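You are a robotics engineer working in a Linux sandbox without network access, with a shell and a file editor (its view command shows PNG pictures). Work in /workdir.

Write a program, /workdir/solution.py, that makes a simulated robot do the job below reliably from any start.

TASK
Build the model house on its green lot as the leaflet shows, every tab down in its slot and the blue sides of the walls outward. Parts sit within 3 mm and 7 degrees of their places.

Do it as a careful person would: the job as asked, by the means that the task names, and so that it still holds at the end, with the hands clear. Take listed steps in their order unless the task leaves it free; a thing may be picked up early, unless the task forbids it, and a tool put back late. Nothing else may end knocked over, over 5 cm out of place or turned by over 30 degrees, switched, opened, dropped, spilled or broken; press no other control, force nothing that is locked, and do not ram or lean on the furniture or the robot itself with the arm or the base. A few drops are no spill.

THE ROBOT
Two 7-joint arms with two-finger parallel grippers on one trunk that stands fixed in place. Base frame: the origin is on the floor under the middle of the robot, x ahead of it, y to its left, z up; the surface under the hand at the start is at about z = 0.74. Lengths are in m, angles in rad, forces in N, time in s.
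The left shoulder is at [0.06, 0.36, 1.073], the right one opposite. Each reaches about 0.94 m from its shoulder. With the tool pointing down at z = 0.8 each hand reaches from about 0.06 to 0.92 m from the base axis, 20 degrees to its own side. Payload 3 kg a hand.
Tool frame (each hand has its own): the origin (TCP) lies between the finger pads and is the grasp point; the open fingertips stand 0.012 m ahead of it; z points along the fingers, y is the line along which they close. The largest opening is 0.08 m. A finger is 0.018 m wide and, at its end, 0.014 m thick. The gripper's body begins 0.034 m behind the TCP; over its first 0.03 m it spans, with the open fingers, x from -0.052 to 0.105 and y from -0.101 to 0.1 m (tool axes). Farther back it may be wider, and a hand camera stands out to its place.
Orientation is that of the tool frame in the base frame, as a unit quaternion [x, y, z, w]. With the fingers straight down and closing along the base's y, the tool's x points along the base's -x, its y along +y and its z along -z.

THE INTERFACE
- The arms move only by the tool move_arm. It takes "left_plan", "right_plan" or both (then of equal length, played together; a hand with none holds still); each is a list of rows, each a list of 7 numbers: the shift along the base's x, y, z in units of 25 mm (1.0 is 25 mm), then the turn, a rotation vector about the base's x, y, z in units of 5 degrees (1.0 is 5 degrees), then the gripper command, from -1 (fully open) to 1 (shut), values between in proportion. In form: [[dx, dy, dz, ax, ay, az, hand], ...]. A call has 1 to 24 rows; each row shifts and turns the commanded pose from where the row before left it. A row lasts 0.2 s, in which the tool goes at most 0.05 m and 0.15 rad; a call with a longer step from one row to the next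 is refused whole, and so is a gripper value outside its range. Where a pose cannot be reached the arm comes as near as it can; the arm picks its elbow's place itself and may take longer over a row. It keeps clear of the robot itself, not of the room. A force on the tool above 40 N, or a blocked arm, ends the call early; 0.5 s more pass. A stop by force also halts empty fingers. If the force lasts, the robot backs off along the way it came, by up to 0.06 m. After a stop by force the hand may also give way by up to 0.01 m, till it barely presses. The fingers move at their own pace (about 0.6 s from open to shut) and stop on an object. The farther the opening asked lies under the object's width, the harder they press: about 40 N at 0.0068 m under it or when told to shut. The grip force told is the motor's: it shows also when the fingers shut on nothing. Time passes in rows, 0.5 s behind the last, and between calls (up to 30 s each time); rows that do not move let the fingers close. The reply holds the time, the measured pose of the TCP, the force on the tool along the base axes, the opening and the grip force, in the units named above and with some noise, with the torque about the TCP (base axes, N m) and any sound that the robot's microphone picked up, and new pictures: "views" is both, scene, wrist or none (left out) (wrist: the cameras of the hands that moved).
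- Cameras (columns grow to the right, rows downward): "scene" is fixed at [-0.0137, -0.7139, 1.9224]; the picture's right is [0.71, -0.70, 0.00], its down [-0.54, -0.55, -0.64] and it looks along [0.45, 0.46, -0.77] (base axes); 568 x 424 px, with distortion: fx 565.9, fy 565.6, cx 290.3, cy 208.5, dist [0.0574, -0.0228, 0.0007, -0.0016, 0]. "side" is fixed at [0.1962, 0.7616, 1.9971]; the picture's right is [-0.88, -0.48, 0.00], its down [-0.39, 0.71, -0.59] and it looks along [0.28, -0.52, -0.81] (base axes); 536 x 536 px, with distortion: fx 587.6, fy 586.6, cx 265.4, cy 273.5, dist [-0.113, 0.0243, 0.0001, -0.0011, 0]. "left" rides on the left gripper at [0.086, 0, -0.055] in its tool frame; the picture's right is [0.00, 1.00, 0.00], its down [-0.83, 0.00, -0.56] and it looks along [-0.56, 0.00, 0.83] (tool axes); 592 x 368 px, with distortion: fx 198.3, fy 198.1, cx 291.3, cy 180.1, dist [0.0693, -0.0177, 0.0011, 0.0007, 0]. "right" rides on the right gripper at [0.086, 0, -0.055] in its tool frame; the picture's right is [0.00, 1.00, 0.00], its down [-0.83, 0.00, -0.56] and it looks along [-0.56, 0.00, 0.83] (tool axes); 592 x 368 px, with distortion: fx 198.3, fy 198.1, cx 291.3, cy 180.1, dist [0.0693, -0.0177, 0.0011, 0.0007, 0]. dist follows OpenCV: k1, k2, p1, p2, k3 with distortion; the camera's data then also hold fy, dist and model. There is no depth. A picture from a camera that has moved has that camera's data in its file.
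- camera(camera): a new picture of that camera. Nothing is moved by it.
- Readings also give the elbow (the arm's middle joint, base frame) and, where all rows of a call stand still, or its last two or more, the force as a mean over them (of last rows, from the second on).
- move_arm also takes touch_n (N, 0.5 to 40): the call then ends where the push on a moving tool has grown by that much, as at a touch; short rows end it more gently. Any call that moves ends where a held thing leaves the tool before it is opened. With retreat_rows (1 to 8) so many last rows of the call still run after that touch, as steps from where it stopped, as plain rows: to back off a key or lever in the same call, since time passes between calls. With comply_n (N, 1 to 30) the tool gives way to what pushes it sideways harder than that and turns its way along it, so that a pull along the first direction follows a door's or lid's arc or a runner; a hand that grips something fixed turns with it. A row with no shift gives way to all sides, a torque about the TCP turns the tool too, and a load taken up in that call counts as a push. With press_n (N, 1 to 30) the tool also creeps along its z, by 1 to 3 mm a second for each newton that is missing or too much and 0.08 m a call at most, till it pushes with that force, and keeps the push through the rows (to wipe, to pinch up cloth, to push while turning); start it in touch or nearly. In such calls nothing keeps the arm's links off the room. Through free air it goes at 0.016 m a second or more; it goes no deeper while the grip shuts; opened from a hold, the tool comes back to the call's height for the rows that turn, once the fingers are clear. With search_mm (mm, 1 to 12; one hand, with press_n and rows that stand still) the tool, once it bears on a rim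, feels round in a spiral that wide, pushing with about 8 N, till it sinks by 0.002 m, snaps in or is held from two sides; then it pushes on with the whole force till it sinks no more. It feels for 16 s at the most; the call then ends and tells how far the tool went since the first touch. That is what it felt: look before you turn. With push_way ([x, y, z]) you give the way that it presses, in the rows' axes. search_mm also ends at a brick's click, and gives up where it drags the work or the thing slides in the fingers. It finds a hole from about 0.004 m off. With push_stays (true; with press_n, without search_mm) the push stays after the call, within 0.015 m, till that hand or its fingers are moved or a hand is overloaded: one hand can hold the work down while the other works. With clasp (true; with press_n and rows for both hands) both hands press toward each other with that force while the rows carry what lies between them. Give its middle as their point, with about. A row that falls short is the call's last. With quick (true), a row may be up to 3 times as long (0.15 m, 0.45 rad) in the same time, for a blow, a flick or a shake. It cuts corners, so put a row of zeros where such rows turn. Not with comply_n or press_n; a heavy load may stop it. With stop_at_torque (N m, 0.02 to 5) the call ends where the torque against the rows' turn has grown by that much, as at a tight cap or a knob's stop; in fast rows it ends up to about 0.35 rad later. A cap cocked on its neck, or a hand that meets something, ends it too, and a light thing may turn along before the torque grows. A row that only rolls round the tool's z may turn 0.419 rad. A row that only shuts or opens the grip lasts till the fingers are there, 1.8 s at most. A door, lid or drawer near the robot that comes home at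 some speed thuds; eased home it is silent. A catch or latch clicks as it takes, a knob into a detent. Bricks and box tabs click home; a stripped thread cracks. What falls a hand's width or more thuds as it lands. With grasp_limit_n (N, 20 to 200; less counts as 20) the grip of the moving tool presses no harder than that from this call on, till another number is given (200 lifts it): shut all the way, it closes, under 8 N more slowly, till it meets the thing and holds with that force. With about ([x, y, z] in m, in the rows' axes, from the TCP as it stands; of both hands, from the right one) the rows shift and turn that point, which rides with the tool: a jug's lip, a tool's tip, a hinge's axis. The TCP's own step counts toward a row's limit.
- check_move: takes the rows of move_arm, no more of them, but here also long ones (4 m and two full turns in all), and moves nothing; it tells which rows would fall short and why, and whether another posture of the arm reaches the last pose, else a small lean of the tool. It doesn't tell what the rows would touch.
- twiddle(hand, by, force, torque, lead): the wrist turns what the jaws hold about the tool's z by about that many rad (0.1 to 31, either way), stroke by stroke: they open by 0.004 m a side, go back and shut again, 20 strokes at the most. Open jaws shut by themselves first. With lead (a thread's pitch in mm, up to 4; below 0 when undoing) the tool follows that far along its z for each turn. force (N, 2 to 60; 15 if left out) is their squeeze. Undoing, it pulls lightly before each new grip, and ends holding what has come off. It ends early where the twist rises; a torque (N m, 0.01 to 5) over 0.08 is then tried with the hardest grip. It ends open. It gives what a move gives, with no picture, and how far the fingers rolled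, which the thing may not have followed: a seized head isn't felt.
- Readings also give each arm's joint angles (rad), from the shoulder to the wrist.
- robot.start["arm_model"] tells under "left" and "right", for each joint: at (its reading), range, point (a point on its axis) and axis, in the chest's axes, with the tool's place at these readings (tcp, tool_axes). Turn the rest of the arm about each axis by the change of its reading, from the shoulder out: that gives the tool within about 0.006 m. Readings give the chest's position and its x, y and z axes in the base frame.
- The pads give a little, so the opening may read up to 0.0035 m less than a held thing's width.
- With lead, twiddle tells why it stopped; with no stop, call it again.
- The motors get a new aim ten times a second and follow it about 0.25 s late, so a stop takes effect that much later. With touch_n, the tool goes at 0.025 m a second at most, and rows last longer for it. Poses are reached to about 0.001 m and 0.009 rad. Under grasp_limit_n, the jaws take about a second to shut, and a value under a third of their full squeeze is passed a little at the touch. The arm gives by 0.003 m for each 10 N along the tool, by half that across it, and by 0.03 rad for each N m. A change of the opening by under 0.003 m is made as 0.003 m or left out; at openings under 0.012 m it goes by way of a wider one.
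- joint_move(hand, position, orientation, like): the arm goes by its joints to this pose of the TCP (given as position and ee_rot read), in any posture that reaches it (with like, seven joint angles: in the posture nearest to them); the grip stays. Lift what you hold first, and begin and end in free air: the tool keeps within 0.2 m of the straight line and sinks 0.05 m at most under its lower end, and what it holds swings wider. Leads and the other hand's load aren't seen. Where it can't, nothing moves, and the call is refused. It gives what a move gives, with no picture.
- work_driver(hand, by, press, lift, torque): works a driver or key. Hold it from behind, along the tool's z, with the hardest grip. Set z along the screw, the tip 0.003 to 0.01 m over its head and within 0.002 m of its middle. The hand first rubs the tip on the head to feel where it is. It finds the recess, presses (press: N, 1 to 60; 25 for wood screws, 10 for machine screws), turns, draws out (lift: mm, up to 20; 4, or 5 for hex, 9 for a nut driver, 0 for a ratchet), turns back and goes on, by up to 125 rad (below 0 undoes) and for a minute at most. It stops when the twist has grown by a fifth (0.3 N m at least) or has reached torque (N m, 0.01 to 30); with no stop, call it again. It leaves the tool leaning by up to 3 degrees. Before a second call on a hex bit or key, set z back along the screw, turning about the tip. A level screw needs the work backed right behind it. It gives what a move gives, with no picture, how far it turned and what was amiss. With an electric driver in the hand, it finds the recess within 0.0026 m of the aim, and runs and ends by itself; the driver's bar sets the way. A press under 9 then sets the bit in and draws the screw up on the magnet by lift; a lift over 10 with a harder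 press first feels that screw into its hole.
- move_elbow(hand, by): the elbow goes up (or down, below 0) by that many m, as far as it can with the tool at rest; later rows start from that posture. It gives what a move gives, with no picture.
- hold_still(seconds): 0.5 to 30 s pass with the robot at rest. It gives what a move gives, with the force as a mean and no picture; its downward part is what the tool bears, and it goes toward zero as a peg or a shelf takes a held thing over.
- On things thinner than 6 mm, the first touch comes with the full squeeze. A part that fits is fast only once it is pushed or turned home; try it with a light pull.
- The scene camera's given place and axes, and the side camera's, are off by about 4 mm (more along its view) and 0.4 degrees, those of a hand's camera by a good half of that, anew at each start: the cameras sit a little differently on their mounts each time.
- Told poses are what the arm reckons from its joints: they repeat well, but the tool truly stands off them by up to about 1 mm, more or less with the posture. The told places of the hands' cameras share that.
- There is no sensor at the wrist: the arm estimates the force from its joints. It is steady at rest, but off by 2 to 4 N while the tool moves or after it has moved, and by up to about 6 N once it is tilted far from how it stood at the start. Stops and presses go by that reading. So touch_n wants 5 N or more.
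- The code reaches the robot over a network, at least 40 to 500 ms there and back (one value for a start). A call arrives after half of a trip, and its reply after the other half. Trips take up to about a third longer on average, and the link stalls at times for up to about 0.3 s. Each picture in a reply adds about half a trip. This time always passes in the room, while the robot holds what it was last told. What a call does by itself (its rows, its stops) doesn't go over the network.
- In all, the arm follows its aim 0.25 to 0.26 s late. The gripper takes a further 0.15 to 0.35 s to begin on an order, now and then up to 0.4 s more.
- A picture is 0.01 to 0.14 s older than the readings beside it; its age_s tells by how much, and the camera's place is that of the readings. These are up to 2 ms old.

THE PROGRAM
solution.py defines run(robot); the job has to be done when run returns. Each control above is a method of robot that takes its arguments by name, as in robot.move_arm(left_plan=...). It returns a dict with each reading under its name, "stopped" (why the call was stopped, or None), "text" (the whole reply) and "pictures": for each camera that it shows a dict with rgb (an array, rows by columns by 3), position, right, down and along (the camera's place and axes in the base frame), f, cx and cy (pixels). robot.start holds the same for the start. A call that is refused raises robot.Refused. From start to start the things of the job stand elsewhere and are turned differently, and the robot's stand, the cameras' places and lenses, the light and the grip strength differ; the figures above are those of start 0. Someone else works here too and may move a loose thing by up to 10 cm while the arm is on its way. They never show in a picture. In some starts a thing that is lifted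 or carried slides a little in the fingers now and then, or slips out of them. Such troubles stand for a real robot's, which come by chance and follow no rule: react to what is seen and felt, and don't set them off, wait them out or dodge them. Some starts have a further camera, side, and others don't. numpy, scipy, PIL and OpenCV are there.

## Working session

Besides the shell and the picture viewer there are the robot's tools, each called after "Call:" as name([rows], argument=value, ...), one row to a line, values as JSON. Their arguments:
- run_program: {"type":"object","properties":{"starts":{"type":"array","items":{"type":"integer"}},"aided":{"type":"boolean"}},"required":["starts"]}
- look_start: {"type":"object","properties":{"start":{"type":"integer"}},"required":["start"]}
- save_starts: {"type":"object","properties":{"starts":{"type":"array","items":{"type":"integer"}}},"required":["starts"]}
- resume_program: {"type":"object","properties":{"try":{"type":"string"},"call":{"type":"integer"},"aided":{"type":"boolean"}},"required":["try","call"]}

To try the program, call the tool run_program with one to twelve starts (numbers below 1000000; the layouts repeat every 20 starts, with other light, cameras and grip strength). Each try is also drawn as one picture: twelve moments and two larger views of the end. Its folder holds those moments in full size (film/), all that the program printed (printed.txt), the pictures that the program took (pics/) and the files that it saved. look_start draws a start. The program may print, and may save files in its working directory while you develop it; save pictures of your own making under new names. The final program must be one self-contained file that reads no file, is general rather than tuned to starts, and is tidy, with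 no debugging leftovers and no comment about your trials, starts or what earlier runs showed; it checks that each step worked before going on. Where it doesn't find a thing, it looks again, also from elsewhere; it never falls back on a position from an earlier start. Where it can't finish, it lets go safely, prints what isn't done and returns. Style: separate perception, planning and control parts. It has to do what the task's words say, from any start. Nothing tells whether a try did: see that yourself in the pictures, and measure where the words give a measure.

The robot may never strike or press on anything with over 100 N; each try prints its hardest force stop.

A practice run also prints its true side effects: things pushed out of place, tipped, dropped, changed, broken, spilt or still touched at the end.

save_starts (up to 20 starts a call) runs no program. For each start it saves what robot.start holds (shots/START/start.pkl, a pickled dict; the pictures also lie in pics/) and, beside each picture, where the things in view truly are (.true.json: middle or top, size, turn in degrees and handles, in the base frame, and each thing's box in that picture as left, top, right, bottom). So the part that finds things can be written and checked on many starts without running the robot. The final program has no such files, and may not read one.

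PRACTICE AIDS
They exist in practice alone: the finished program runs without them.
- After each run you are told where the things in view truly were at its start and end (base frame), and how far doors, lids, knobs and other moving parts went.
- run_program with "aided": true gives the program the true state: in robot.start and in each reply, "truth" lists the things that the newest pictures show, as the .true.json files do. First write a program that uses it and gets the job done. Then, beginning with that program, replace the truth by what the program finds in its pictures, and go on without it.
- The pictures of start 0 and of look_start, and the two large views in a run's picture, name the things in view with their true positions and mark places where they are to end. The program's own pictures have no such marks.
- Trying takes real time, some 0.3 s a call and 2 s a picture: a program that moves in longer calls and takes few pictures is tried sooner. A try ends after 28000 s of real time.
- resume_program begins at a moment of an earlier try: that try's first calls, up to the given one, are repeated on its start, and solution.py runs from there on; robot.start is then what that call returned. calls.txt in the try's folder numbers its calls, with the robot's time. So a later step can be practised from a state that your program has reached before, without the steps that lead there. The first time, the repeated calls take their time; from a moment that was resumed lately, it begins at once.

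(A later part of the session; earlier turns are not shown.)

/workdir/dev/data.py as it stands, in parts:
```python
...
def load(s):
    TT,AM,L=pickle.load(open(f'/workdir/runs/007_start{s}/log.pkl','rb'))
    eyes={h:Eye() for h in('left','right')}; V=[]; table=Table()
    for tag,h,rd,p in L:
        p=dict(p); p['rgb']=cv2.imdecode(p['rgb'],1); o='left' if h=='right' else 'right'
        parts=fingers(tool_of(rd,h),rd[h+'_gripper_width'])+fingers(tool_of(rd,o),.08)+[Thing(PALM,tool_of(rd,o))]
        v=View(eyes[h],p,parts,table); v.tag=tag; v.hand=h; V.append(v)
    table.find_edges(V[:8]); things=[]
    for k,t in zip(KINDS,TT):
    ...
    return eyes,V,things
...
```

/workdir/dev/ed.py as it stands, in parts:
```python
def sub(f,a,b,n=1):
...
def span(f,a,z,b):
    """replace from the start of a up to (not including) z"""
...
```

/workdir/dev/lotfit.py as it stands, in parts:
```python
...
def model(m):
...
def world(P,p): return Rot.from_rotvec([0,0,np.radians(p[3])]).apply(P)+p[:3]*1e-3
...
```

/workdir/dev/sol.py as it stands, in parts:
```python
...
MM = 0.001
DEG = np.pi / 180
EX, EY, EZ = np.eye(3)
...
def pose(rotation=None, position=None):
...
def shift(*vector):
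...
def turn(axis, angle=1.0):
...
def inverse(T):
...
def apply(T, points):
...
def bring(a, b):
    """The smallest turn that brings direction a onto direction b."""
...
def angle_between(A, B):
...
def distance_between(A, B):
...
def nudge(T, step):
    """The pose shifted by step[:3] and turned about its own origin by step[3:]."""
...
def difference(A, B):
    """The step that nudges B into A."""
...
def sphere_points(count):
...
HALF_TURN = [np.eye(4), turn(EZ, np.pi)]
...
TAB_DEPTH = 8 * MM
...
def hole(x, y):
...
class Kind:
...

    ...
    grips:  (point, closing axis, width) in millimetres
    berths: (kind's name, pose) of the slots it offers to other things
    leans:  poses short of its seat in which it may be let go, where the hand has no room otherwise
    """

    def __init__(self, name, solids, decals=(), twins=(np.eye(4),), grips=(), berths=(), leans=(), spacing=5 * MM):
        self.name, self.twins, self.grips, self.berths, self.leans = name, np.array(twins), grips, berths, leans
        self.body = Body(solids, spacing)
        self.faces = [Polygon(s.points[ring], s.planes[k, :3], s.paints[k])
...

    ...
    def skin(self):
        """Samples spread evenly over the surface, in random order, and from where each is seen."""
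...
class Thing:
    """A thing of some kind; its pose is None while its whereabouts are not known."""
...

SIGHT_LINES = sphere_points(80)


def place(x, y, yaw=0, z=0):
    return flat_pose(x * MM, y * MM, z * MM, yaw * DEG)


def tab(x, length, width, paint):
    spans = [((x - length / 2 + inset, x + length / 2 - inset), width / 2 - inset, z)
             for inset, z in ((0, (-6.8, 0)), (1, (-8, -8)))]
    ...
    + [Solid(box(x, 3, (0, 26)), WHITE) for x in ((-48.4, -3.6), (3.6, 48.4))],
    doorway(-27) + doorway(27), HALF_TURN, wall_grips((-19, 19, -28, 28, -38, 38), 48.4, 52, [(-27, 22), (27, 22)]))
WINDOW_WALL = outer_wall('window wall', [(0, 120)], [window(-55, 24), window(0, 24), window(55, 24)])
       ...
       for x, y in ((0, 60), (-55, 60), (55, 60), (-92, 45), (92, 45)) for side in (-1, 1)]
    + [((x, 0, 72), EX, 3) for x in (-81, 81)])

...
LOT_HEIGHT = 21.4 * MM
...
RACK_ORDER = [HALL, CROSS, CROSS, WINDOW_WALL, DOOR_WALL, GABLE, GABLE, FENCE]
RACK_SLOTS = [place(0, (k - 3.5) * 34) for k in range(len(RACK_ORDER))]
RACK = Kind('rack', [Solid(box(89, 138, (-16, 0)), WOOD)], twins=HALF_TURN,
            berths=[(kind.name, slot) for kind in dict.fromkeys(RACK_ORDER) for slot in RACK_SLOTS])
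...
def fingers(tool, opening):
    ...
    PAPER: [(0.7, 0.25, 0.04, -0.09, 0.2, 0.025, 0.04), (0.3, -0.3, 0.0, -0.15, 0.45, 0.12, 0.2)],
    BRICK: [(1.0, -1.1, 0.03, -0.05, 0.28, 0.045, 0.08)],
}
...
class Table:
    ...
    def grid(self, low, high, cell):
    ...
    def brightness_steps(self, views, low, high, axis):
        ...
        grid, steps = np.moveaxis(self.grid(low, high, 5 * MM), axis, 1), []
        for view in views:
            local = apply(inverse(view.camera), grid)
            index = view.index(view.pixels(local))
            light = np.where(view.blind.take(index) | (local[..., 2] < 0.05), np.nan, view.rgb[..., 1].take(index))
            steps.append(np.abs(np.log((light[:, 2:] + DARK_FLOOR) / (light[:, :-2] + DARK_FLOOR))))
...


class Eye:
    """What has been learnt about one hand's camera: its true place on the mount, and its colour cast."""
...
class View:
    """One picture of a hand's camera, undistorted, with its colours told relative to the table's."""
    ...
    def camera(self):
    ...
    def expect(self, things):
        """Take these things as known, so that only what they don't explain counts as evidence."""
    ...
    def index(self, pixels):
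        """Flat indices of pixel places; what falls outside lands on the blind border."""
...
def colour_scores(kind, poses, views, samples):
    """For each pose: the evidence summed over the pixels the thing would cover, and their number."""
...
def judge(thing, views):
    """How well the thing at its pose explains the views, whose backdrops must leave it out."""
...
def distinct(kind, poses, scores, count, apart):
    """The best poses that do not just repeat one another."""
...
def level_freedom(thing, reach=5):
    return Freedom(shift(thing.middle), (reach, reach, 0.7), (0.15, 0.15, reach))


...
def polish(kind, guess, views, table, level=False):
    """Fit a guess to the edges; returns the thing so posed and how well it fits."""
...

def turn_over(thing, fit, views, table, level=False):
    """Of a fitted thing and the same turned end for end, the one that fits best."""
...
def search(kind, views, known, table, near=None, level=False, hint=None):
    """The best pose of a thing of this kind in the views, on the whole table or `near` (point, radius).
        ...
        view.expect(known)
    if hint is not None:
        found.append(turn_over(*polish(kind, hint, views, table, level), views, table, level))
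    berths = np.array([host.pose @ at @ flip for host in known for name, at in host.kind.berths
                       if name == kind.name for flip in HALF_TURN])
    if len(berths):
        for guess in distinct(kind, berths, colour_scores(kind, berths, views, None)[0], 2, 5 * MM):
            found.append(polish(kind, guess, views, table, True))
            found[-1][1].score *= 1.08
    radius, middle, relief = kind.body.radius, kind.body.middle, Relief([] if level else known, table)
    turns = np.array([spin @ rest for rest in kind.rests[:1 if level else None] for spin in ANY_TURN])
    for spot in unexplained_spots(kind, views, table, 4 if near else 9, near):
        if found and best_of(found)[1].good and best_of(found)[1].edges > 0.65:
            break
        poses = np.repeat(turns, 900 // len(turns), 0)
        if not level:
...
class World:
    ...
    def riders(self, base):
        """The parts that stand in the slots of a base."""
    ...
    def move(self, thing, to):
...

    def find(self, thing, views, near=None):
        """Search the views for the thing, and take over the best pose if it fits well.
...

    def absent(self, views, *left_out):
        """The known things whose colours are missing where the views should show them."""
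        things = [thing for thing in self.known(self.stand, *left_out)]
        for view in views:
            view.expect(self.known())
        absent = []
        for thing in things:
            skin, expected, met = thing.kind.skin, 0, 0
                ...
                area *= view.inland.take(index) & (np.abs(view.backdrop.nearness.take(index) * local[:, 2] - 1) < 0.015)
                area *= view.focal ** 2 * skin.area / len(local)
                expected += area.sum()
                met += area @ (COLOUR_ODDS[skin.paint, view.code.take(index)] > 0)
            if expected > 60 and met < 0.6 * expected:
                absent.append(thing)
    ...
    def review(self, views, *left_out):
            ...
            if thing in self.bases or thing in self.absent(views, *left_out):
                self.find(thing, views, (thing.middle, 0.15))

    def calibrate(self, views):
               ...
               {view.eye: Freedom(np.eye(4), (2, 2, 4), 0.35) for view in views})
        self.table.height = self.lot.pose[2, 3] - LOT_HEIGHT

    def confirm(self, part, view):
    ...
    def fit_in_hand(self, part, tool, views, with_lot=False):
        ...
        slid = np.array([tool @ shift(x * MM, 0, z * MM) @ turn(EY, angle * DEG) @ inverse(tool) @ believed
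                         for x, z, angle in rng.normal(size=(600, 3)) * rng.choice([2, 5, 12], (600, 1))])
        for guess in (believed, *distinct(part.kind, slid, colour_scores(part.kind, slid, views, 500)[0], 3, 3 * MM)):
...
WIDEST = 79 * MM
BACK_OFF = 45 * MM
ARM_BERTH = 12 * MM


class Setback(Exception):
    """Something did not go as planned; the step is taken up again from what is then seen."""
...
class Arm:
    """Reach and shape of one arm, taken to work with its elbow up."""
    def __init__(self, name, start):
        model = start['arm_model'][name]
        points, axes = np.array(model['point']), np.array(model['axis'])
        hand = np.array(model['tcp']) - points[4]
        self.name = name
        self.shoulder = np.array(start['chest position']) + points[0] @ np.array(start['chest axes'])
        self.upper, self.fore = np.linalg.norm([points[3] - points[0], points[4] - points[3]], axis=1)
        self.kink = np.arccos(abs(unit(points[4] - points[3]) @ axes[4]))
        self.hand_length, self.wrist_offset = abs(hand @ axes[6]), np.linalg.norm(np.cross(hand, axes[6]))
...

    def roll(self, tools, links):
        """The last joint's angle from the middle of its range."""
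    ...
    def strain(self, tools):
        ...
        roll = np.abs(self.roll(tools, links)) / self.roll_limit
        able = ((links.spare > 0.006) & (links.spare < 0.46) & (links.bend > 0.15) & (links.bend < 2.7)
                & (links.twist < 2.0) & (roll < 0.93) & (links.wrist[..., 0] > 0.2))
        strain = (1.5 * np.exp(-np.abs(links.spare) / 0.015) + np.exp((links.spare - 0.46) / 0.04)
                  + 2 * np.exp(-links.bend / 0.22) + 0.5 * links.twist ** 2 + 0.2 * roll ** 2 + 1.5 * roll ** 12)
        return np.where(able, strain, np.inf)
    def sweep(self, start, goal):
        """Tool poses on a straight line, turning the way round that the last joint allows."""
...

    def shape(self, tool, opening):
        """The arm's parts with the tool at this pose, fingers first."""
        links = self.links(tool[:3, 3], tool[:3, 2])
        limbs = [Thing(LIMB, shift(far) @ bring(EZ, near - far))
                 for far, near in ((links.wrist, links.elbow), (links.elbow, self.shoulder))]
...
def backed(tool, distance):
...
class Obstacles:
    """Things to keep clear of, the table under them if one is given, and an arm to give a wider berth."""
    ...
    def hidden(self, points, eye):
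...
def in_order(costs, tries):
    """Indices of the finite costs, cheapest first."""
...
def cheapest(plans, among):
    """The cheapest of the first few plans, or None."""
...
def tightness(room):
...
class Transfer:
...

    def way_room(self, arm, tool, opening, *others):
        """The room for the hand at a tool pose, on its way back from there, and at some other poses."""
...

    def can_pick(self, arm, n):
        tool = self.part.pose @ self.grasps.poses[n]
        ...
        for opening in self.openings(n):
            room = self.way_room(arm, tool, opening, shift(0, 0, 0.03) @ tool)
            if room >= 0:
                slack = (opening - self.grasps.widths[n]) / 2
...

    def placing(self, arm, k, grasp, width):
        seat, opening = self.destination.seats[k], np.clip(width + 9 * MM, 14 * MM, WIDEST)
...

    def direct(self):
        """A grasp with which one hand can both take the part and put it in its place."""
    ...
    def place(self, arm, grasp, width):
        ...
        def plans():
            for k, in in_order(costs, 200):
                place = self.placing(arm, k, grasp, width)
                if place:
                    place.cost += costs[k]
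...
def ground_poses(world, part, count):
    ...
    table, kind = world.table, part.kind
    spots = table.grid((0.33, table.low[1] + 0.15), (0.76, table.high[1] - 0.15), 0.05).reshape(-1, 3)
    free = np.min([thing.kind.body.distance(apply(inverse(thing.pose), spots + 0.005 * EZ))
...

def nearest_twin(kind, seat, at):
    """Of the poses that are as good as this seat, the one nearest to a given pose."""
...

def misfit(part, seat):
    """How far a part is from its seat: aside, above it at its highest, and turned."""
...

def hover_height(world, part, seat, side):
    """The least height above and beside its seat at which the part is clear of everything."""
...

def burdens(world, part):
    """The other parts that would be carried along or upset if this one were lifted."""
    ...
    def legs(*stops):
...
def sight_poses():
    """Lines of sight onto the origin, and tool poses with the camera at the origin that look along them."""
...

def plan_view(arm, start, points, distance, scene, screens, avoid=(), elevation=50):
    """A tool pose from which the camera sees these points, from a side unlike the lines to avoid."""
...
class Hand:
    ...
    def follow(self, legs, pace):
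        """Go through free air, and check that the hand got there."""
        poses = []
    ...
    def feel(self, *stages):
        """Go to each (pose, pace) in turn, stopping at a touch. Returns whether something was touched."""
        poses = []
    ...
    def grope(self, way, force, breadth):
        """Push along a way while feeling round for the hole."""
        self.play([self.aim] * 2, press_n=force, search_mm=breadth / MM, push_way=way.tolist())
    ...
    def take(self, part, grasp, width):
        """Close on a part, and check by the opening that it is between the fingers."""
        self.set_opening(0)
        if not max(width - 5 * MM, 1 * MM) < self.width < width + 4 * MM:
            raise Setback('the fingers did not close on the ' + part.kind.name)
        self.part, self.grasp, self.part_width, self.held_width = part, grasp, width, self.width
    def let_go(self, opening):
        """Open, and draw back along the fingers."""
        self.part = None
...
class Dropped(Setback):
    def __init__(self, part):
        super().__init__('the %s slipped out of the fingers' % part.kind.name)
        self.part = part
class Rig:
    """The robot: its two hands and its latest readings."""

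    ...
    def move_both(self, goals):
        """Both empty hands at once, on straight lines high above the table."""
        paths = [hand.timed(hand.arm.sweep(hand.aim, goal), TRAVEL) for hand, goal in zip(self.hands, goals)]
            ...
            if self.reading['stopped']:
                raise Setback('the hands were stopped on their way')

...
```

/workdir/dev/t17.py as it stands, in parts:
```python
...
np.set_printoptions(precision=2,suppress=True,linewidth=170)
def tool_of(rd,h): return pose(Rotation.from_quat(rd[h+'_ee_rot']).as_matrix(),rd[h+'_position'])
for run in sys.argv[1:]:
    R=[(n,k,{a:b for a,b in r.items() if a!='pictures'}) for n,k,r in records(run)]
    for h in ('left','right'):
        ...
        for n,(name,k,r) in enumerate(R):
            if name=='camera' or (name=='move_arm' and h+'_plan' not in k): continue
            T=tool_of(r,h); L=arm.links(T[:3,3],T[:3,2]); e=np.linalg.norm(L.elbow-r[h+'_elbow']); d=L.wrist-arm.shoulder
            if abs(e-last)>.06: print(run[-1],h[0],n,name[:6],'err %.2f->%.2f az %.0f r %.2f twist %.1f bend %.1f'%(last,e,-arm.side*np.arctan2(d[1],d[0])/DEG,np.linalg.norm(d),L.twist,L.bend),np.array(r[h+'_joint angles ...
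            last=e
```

```bash
cd /workdir && cat > src/e_control.py <<'E'


# =============================================================================================
# Control
# =============================================================================================

# Strides and swings per row of 0.2 s.
TRAVEL, CARRY, CAREFUL, GUARDED, CREEP = (0.045, 0.14), (0.022, 0.1), (0.008, 0.05), (0.0025, 0.02), (0.001, 0.01)
TOUCH = 7.0
ROWS_PER_CALL = 24


class Dropped(Setback):
    def __init__(self, part):
        super().__init__('the %s slipped out of the fingers' % part.kind.name)
        self.part = part


def paced(start, legs):
    """One pose per row along legs of (poses, pace); the tool comes to rest at the end of each."""
    rows = []
    for poses, (stride, swing) in legs:
        path = [rows[-1] if rows else start, *poses]
        spans = [max(distance_between(a, b) / stride, angle_between(a, b) / swing, 1e-9) for a, b in zip(path, path[1:])]
        marks = np.r_[0, np.cumsum(spans)]
        for mark in np.linspace(0, marks[-1], int(np.ceil(marks[-1])) + 1)[1:]:
            k = min(np.searchsorted(marks, mark), len(spans))
            rows.append(nudge(path[k - 1], difference(path[k], path[k - 1]) * (mark - marks[k - 1]) / spans[k - 1]))
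        rows.append(path[-1])
    return rows


class Hand:
    """One arm and its gripper: moves them, and keeps track of what they hold."""

    def __init__(self, rig, name):
        self.rig, self.name, self.arm, self.eye = rig, name, Arm(name, rig.robot.start), Eye()
        self.opening = WIDEST
        self.part = self.grasp = self.part_width = self.held_width = None

    def read(self, what):
        return np.array(self.rig.reading['%s_%s' % (self.name, what)])

    @property
    def tool(self):
        return pose(Rotation.from_quat(self.read('ee_rot')).as_matrix(), self.read('position'))

    @property
    def width(self):
        return float(self.read('gripper_width'))

    @property
    def shape(self):
        return self.arm.shape(self.tool, self.width, self.read('joint angles'))

    @property
    def slouch(self):
        """How far the elbow has strayed from the top of its circle."""
        return np.linalg.norm(self.read('elbow') - self.arm.links(self.tool[:3, 3], self.tool[:3, 2]).elbow)

    def is_at(self, goal, distance, angle):
        return distance_between(self.tool, goal) < distance and angle_between(self.tool, goal) < angle

    def rows(self, poses):
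        """The rows that lead from the first of these poses through the others."""
        steps = [difference(b, a) / np.repeat([25 * MM, 5 * DEG], 3) for a, b in zip(poses, poses[1:])]
        return [[*step.tolist(), 1 - float(self.opening) / 0.04] for step in steps]

    def track_load(self):
        """Carry the held part's pose along, and notice when it is gone."""
        if self.part:
            self.part.pose = self.tool @ inverse(self.grasp)
            slipped = '(%s hand): the held thing left' % self.name in (self.rig.reading['stopped'] or '')
            if slipped or self.width < 0.45 * self.held_width:
                part, self.part = self.part, None
                raise Dropped(part)

    def follow(self, legs, pace):
        """Go through free air, and check that the hand got there."""
        if not legs:
            return
        goal = legs[-1][-1]
        stopped = self.rig.play({self: paced(self.tool, [(leg, pace) for leg in legs])})
        if not stopped and not self.is_at(goal, 3 * MM, 2 * DEG) and self.is_at(goal, 12 * MM, 5 * DEG):
            stopped = self.rig.play({self: paced(self.tool, [([goal], CAREFUL)])})
        if stopped or not self.is_at(goal, 5 * MM, 3 * DEG):
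            raise Setback('the %s hand did not get where it was sent' % self.name)

    def feel(self, *stages):
        """Go to each (pose, pace) in turn, stopping at a touch. Returns whether something was touched."""
        return bool(self.rig.play({self: paced(self.tool, [([goal], pace) for goal, pace in stages])}, touch_n=TOUCH))

    def grope(self, way, force, breadth):
        """Push along a way while feeling round for the hole."""
        self.rig.play({self: [self.tool] * 2}, press_n=force, search_mm=breadth / MM, push_way=way.tolist())

    def raise_elbow(self):
        if self.slouch > 0.07:
            self.rig.call('move_elbow', hand=self.name, by=0.2)

    def unwind(self):
        """Take up the plain posture again, if the joints have wandered from it; the hand must be in free air."""
        tool = self.tool
        plain = self.arm.plain_posture(tool)
        if self.slouch > 0.07 or abs(self.read('joint angles')[0] - plain[0]) > 0.9:
            self.rig.call('joint_move', hand=self.name, position=tool[:3, 3].tolist(),
                          orientation=Rotation.from_matrix(tool[:3, :3]).as_quat().tolist(), like=plain.tolist())

    def set_opening(self, opening):
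        if abs(opening - self.opening) > 2 * MM:
            self.opening = opening
            self.rig.play({self: [self.tool]})

    def take(self, part, grasp, width):
        """Close on a part, and check by the opening that it is between the fingers."""
        self.set_opening(0)
        if not max(width - 5 * MM, 1 * MM) < self.width < width + 4 * MM:
            raise Setback('the fingers did not close on the ' + part.kind.name)
        self.part, self.grasp, self.part_width, self.held_width = part, grasp, width, self.width

    def let_go(self, opening):
        """Open, and draw back along the fingers."""
        self.part = None
        self.set_opening(opening)
        self.rig.play({self: paced(self.tool, [([backed(self.tool, 12 * MM)], (0.005, 0.05)),
                                               ([backed(self.tool, BACK_OFF)], CARRY)])})


class Rig:
    """The robot: its two hands and its latest readings."""

    def __init__(self, robot):
        self.robot, self.reading = robot, robot.start
        self.hands = [Hand(self, name) for name in ('left', 'right')]

    def other(self, hand):
        return self.hands[hand is self.hands[0]]

    def holder(self, part):
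        return next((hand for hand in self.hands if hand.part is part), None)

    def hand_of(self, arm):
        return next(hand for hand in self.hands if hand.arm is arm)

    def call(self, control, **arguments):
        try:
            self.reading = getattr(self.robot, control)(**arguments)
        except self.robot.Refused as refusal:
            raise Setback(refusal) from None
        for hand in self.hands:
            hand.track_load()

    def play(self, paths, **guards):
        """Play one pose per row for each hand given. Returns why the robot stopped early, or None."""
        count = max(map(len, paths.values()))
        paths = {hand: [hand.tool, *path, *path[-1:] * (count - len(path))] for hand, path in paths.items()}
        for first in range(0, count, ROWS_PER_CALL):
            pieces = {hand: path[first:first + ROWS_PER_CALL + 1] for hand, path in paths.items()}
            if not all(hand.is_at(piece[0], 12 * MM, 5 * DEG) for hand, piece in pieces.items()):
                return 'fell short'
            self.call('move_arm', **{hand.name + '_plan': hand.rows(piece) for hand, piece in pieces.items()}, **guards)
            if self.reading['stopped']:
                return self.reading['stopped']
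        return None

    def move_both(self, goals):
        """Both empty hands at once, on straight lines high above the table."""
        if self.play({hand: paced(hand.tool, [(hand.arm.sweep(hand.tool, goal), TRAVEL)])
                      for hand, goal in zip(self.hands, goals)}):
            raise Setback('the hands were stopped on their way')

    def picture(self, hand, table):
        picture = self.robot.camera(camera=hand.name)['pictures'][hand.name]
        return View(hand.eye, picture, fingers(hand.tool, hand.width) + self.other(hand).shape, table)
E
cd dev && python - <<'E'
from ed import *
# ---------------- planning
sub('d','''        points, axes = np.array(model['point']), np.array(model['axis'])
        hand = np.array(model['tcp']) - points[4]
        self.name = name
        self.shoulder = np.array(start['chest position']) + points[0] @ np.array(start['chest axes'])
''','''        points, axes = np.array(model['point']), np.array(model['axis'])
        hand = np.array(model['tcp']) - points[4]
        self.name, self.first_angles = name, np.array(model['at'])
        self.points, self.axes = start['chest position'] + points @ start['chest axes'], axes @ start['chest axes']
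        self.shoulder = self.points[0]
''')
sub('d','''    def roll(self, tools, links):''','''    def links_at(self, angles):
        """Wrist, elbow and the wrist's hinge at these joint angles."""
        moved = [np.eye(4)]
        for point, axis, change in zip(self.points, self.axes, angles - self.first_angles):
            moved.append(moved[-1] @ shift(point) @ turn(axis, change) @ shift(-point))
        return SimpleNamespace(wrist=apply(moved[5], self.points[5]), elbow=apply(moved[3], self.points[3]),
                               hinge=moved[5][:3, :3] @ self.axes[5])

    def plain_posture(self, tool):
        """Joint angles like those at the start, with the whole arm turned toward the tool."""
        way, angles = tool[:3, 3] - self.shoulder, self.first_angles * (1, 1, 0, 1, 0, 1, 1)
        angles[0] = np.arctan2(way[1], way[0]) * self.axes[0, 2]
        return angles

    def roll(self, tools, links):''')
sub('d','''        able = ((links.spare > 0.006) & (links.spare < 0.46) & (links.bend > 0.15) & (links.bend < 2.7)
                & (links.twist < 2.0) & (roll < 0.93) & (links.wrist[..., 0] > 0.2))
        strain = (1.5 * np.exp(-np.abs(links.spare) / 0.015) + np.exp((links.spare - 0.46) / 0.04)
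''','''        way = links.wrist - self.shoulder
        inward = np.arctan2(-self.side * way[..., 1], way[..., 0])
        able = ((links.spare > 0.006) & (links.spare < 0.46) & (links.bend > 0.15) & (links.bend < 2.7)
                & (links.twist < 2.0) & (roll < 0.93) & (links.wrist[..., 0] > 0.2) & (inward < 64 * DEG))
        strain = (1.5 * np.exp(-np.abs(links.spare) / 0.015) + np.exp((links.spare - 0.46) / 0.04)
                  + np.exp((inward - 60 * DEG) / (7 * DEG))
''')
sub('d','''    def shape(self, tool, opening):
        """The arm's parts with the tool at this pose, fingers first."""
        links = self.links(tool[:3, 3], tool[:3, 2])
''','''    def shape(self, tool, opening, angles=None):
        """The arm's parts with the tool at this pose, fingers first."""
        links = self.links(tool[:3, 3], tool[:3, 2]) if angles is None else self.links_at(angles)
''')
span('d','''    def way_room(self''','''    def can_pick''','''    def way_room(self, arm, tool, opening, aside, leeway=0):
        """The room for the hand at a tool pose, on its way back from there, and shifted aside; or None."""
        least = 6 * MM
        for at in (tool, backed(tool, 0.015), backed(tool, BACK_OFF), shift(aside) @ tool):
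            if not np.isfinite(arm.strain(at)):
                return None
            least = min(least, self.scenes[arm].room(arm.shape(at, opening), enough=-leeway))
            if least < -leeway:
                return None
        return least

''')
sub('d','''            room = self.way_room(arm, tool, opening, shift(0, 0, 0.03) @ tool)
            if room >= 0:''','''            room = self.way_room(arm, tool, opening, 0.03 * EZ)
            if room is not None:''')
span('d','''    def placing(self''','''    def direct''','''    def placing(self, arm, k, grasp, width, leeway=0):
        seat, opening = self.destination.seats[k], np.clip(width + 9 * MM, 14 * MM, WIDEST)
        room = self.way_room(arm, seat @ grasp, opening, self.destination.side + 0.03 * EZ, leeway)
        return None if room is None else SimpleNamespace(seat=seat, index=k, opening=opening, cost=tightness(room))

''')
sub('d','''place = self.placing(arm, k, grasp, width)
''','''place = self.placing(arm, k, grasp, width, LEEWAY)
''')
sub('d','''ARM_BERTH = 12 * MM
''','''ARM_BERTH = 12 * MM
LEEWAY = 1.8 * MM
''')
sub('d','table.grid((0.33, table.low[1] + 0.15)','table.grid((table.low[0] + 0.09, table.low[1] + 0.15)')
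span('d','''def hover_height(''','''def burdens''','''class Approach:
    """The last stretch of a part's way into its slot; it follows the lot wherever that is seen to be."""

    def __init__(self, world, part, seat, side):
        self.world, self.part, self.side, self.on_lot = world, part, side, inverse(world.lot.pose) @ seat
        scene, heights = Obstacles(world.known(part), world.table), np.arange(22, 130, 4) * MM
        self.height = next((height for height in heights if scene.room(
            [Thing(part.kind, shift(side) @ seat @ shift(0, 0, height))], 9 * MM) >= 8 * MM), heights[-1])
        self.hover = shift(side) @ seat @ shift(0, 0, self.height)

    @property
    def seat(self):
        return nearest_twin(self.part.kind, self.world.lot.pose @ self.on_lot, self.part.pose)

    @property
    def offset(self):
        """Where the part is, in the axes of its seat."""
        return (inverse(self.seat) @ self.part.pose)[:3, 3]

    def at(self, rise, aside=0):
        return shift(aside * self.side) @ self.seat @ shift(0, 0, rise)


''')
span('d','''def plan_view(''',None,'''def plan_view(arm, start, points, distance, scene, screens, avoid=(), elevation=50, room=0.025):
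    """A tool pose from which the camera sees these points, from a side unlike the lines to avoid."""
    lines, tools, askew = [np.concatenate([array] * 3) for array in sight_poses()]
    ranges = np.repeat(distance * np.array([1, 1.18, 1.4]), len(lines) // 3)
    eyes = points.mean(0) - ranges[:, None] * lines
    tools[:, :3, 3] += eyes
    costs = (arm.strain(tools) + askew + 2 * (ranges / distance - 1) + (np.arcsin(-lines[:, 2]) / DEG - elevation) ** 2 / 900
             + np.linalg.norm(tools[:, :3, 3] - start[:3, 3], axis=1) + 0.1 * (3 - (tools * start)[:, :3, :3].sum((1, 2))))
    for line in avoid:
        costs += 3 * np.exp(-(np.arccos(np.clip(lines @ line, -1, 1)) / (35 * DEG)) ** 2)

    def plans():
        for k, in in_order(costs, 600):
            if scene.room(arm.shape(tools[k], WIDEST), room + 1 * MM, room) >= room:
                yield SimpleNamespace(arm=arm, tool=tools[k], cost=costs[k] + 5 * screens.hidden(points, eyes[k]).mean())

    return cheapest(plans(), 30)
''')
# ---------------- kit
sub('b','''    leans:  poses short''','''    entry:  the height over its seat from which its neighbours and its slot guide it
    leans:  poses short''')
sub('b','''berths=(), leans=(), spacing=5 * MM):
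        self.name, self.twins, self.grips, self.berths, self.leans = name, np.array(twins), grips, berths, leans
''','''berths=(), entry=TAB_DEPTH,
                 leans=(), spacing=5 * MM):
        self.name, self.twins, self.grips, self.berths = name, np.array(twins), grips, berths
        self.entry, self.leans = entry, leans
''')
sub('b','''48.4, 52, [(-27, 22), (27, 22)]))''','''48.4, 52, [(-27, 22), (27, 22)]),
    entry=26.5 * MM)''')
sub('b','''    + [((x, 0, 72), EX, 3) for x in (-81, 81)])''','''    + [((x, 0, 72), EX, 3) for x in (-81, 81)], entry=29 * MM)''')
# ---------------- perception
sub('c','BRICK: [(1.0, -1.1, 0.03, -0.05, 0.28, 0.045, 0.08)]','BRICK: [(0.45, -1.05, -0.01, 0.02, 0.22, 0.02, 0.02), (0.55, -1.2, 0.03, -0.14, 0.22, 0.11, 0.07)]')
sub('c','(reach, reach, 0.7), (0.15, 0.15, reach))','(reach, reach, 0.15), (0.04, 0.04, reach))')
span('c','''    if hint is not None:
        found.append(turn''','''    radius, middle, relief''','''    berths = np.array([host.pose @ at @ flip for host in known for name, at in host.kind.berths
                       if name == kind.name for flip in HALF_TURN])
    if hint is not None:
        found.append(polish(kind, hint, views, table, level))
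        kept = [at for at in berths if distance_between(at, hint) < 4 * MM
                and angle_between(nearest_twin(kind, at, hint), hint) < 8 * DEG]
        found.append(favoured(polish(kind, kept[0], views, table, True), 1.3) if kept
                     else turn_over(*found[0], views, table, level))
    if len(berths):
        found += [favoured(polish(kind, guess, views, table, True), 1.1)
                  for guess in distinct(kind, berths, colour_scores(kind, berths, views, None)[0], 2, 5 * MM)]
''')
sub('c','''def turn_over(''','''def favoured(candidate, factor):
    candidate[1].score *= factor
    return candidate


def turn_over(''')
span('d','''def nearest_twin(''','''def misfit''','')
sub('b','''SIGHT_LINES = sphere_points(80)
''','''SIGHT_LINES = sphere_points(80)


def nearest_twin(kind, seat, at):
    """Of the poses that are as good as this seat, the one nearest to a given pose."""
    if len(kind.twins) > 2:
        return pose(bring(at[:3, 2], seat[:3, 2])[:3, :3] @ at[:3, :3], seat[:3, 3])
    return min(seat @ kind.twins, key=lambda twin: angle_between(twin, at))
''')
span('c','''    def find(self, thing''','''    def absent(''','''    def find(self, thing, views, near=None, margin=0):
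        """Search the views for the thing; take over the best pose if it fits well, and `margin` times better than before.

        Returns whether it does, and where the best pose lies (None if nothing looks like the thing).
        """
        known = self.known(thing, *self.riders(thing))
        found = search(thing.kind, views, known, self.table, near, thing in self.bases, thing.pose)
        if found is None:
            return False, None
        best, fit = self.fit_rack(found[0].pose, views, known) if thing is self.rack else found
        sure = fit.good and (not margin or fit.score > margin * judge(thing, views).score)
        if sure:
            self.move(thing, best.pose)
        return sure, best.middle

    def fit_rack(self, at, views, known):
        """The rack looks alike from both ends; the walls in it tell which end is which, and hide much of it."""
        cargo = list(zip(RACK_ORDER, RACK_SLOTS)) if self.rack.pose is None else [
            (rider.kind, inverse(self.rack.pose) @ rider.pose) for rider in self.riders(self.rack)]
        at = max((at @ twin for twin in RACK.twins), key=lambda T: sum(
            colour_scores(kind, (T @ slot)[None], views, None)[0][0] for kind, slot in cargo))
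        for view in views:
            view.expect(known + [Thing(kind, at @ slot) for kind, slot in cargo])
        return polish(RACK, at, views, self.table, True)

    def fill_rack(self):
        """Until each is looked at, the walls are taken to stand in the rack as the kit is packed."""
        waiting = list(self.parts)
        for kind, slot in zip(RACK_ORDER, RACK_SLOTS):
            waiting.pop([part.kind for part in waiting].index(kind)).pose = self.rack.pose @ slot

''')
sub('c','''        things = [thing for thing in self.known(self.stand, *left_out)]
        for view in views:
            view.expect(self.known())
        absent = []
        for thing in things:''','''        for view in views:
            view.expect(self.known())
        absent = []
        for thing in self.known(self.stand, *left_out):''')
sub('c','''                area *= view.focal ** 2 * skin.area / len(local)
                expected''','''                area *= (local[:, 2] > 0.04) * view.focal ** 2 * skin.area / len(local)
                expected''')
sub('c','expected > 60 and met < 0.6 * expected','expected > 80 and met < 0.55 * expected')
sub('c','self.find(thing, views, (thing.middle, 0.15))','self.find(thing, views, (thing.middle, 0.15), margin=2)')
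sub('c','''        self.table.height = self.lot.pose[2, 3] - LOT_HEIGHT
''','''        rise = self.lot.pose[2, 3] - LOT_HEIGHT - self.table.height
        self.table.height += rise
        for thing in self.known(self.lot):
            thing.pose = shift(0, 0, rise) @ thing.pose
''')
sub('c','''rng.normal(size=(600, 3)) * rng.choice([2, 5, 12], (600, 1))])''','''rng.normal(size=(900, 3)) * rng.choice([[2, 2, 2], [5, 5, 6], [8, 8, 25]], 900)])''')
E
```

```text
(no output)
```

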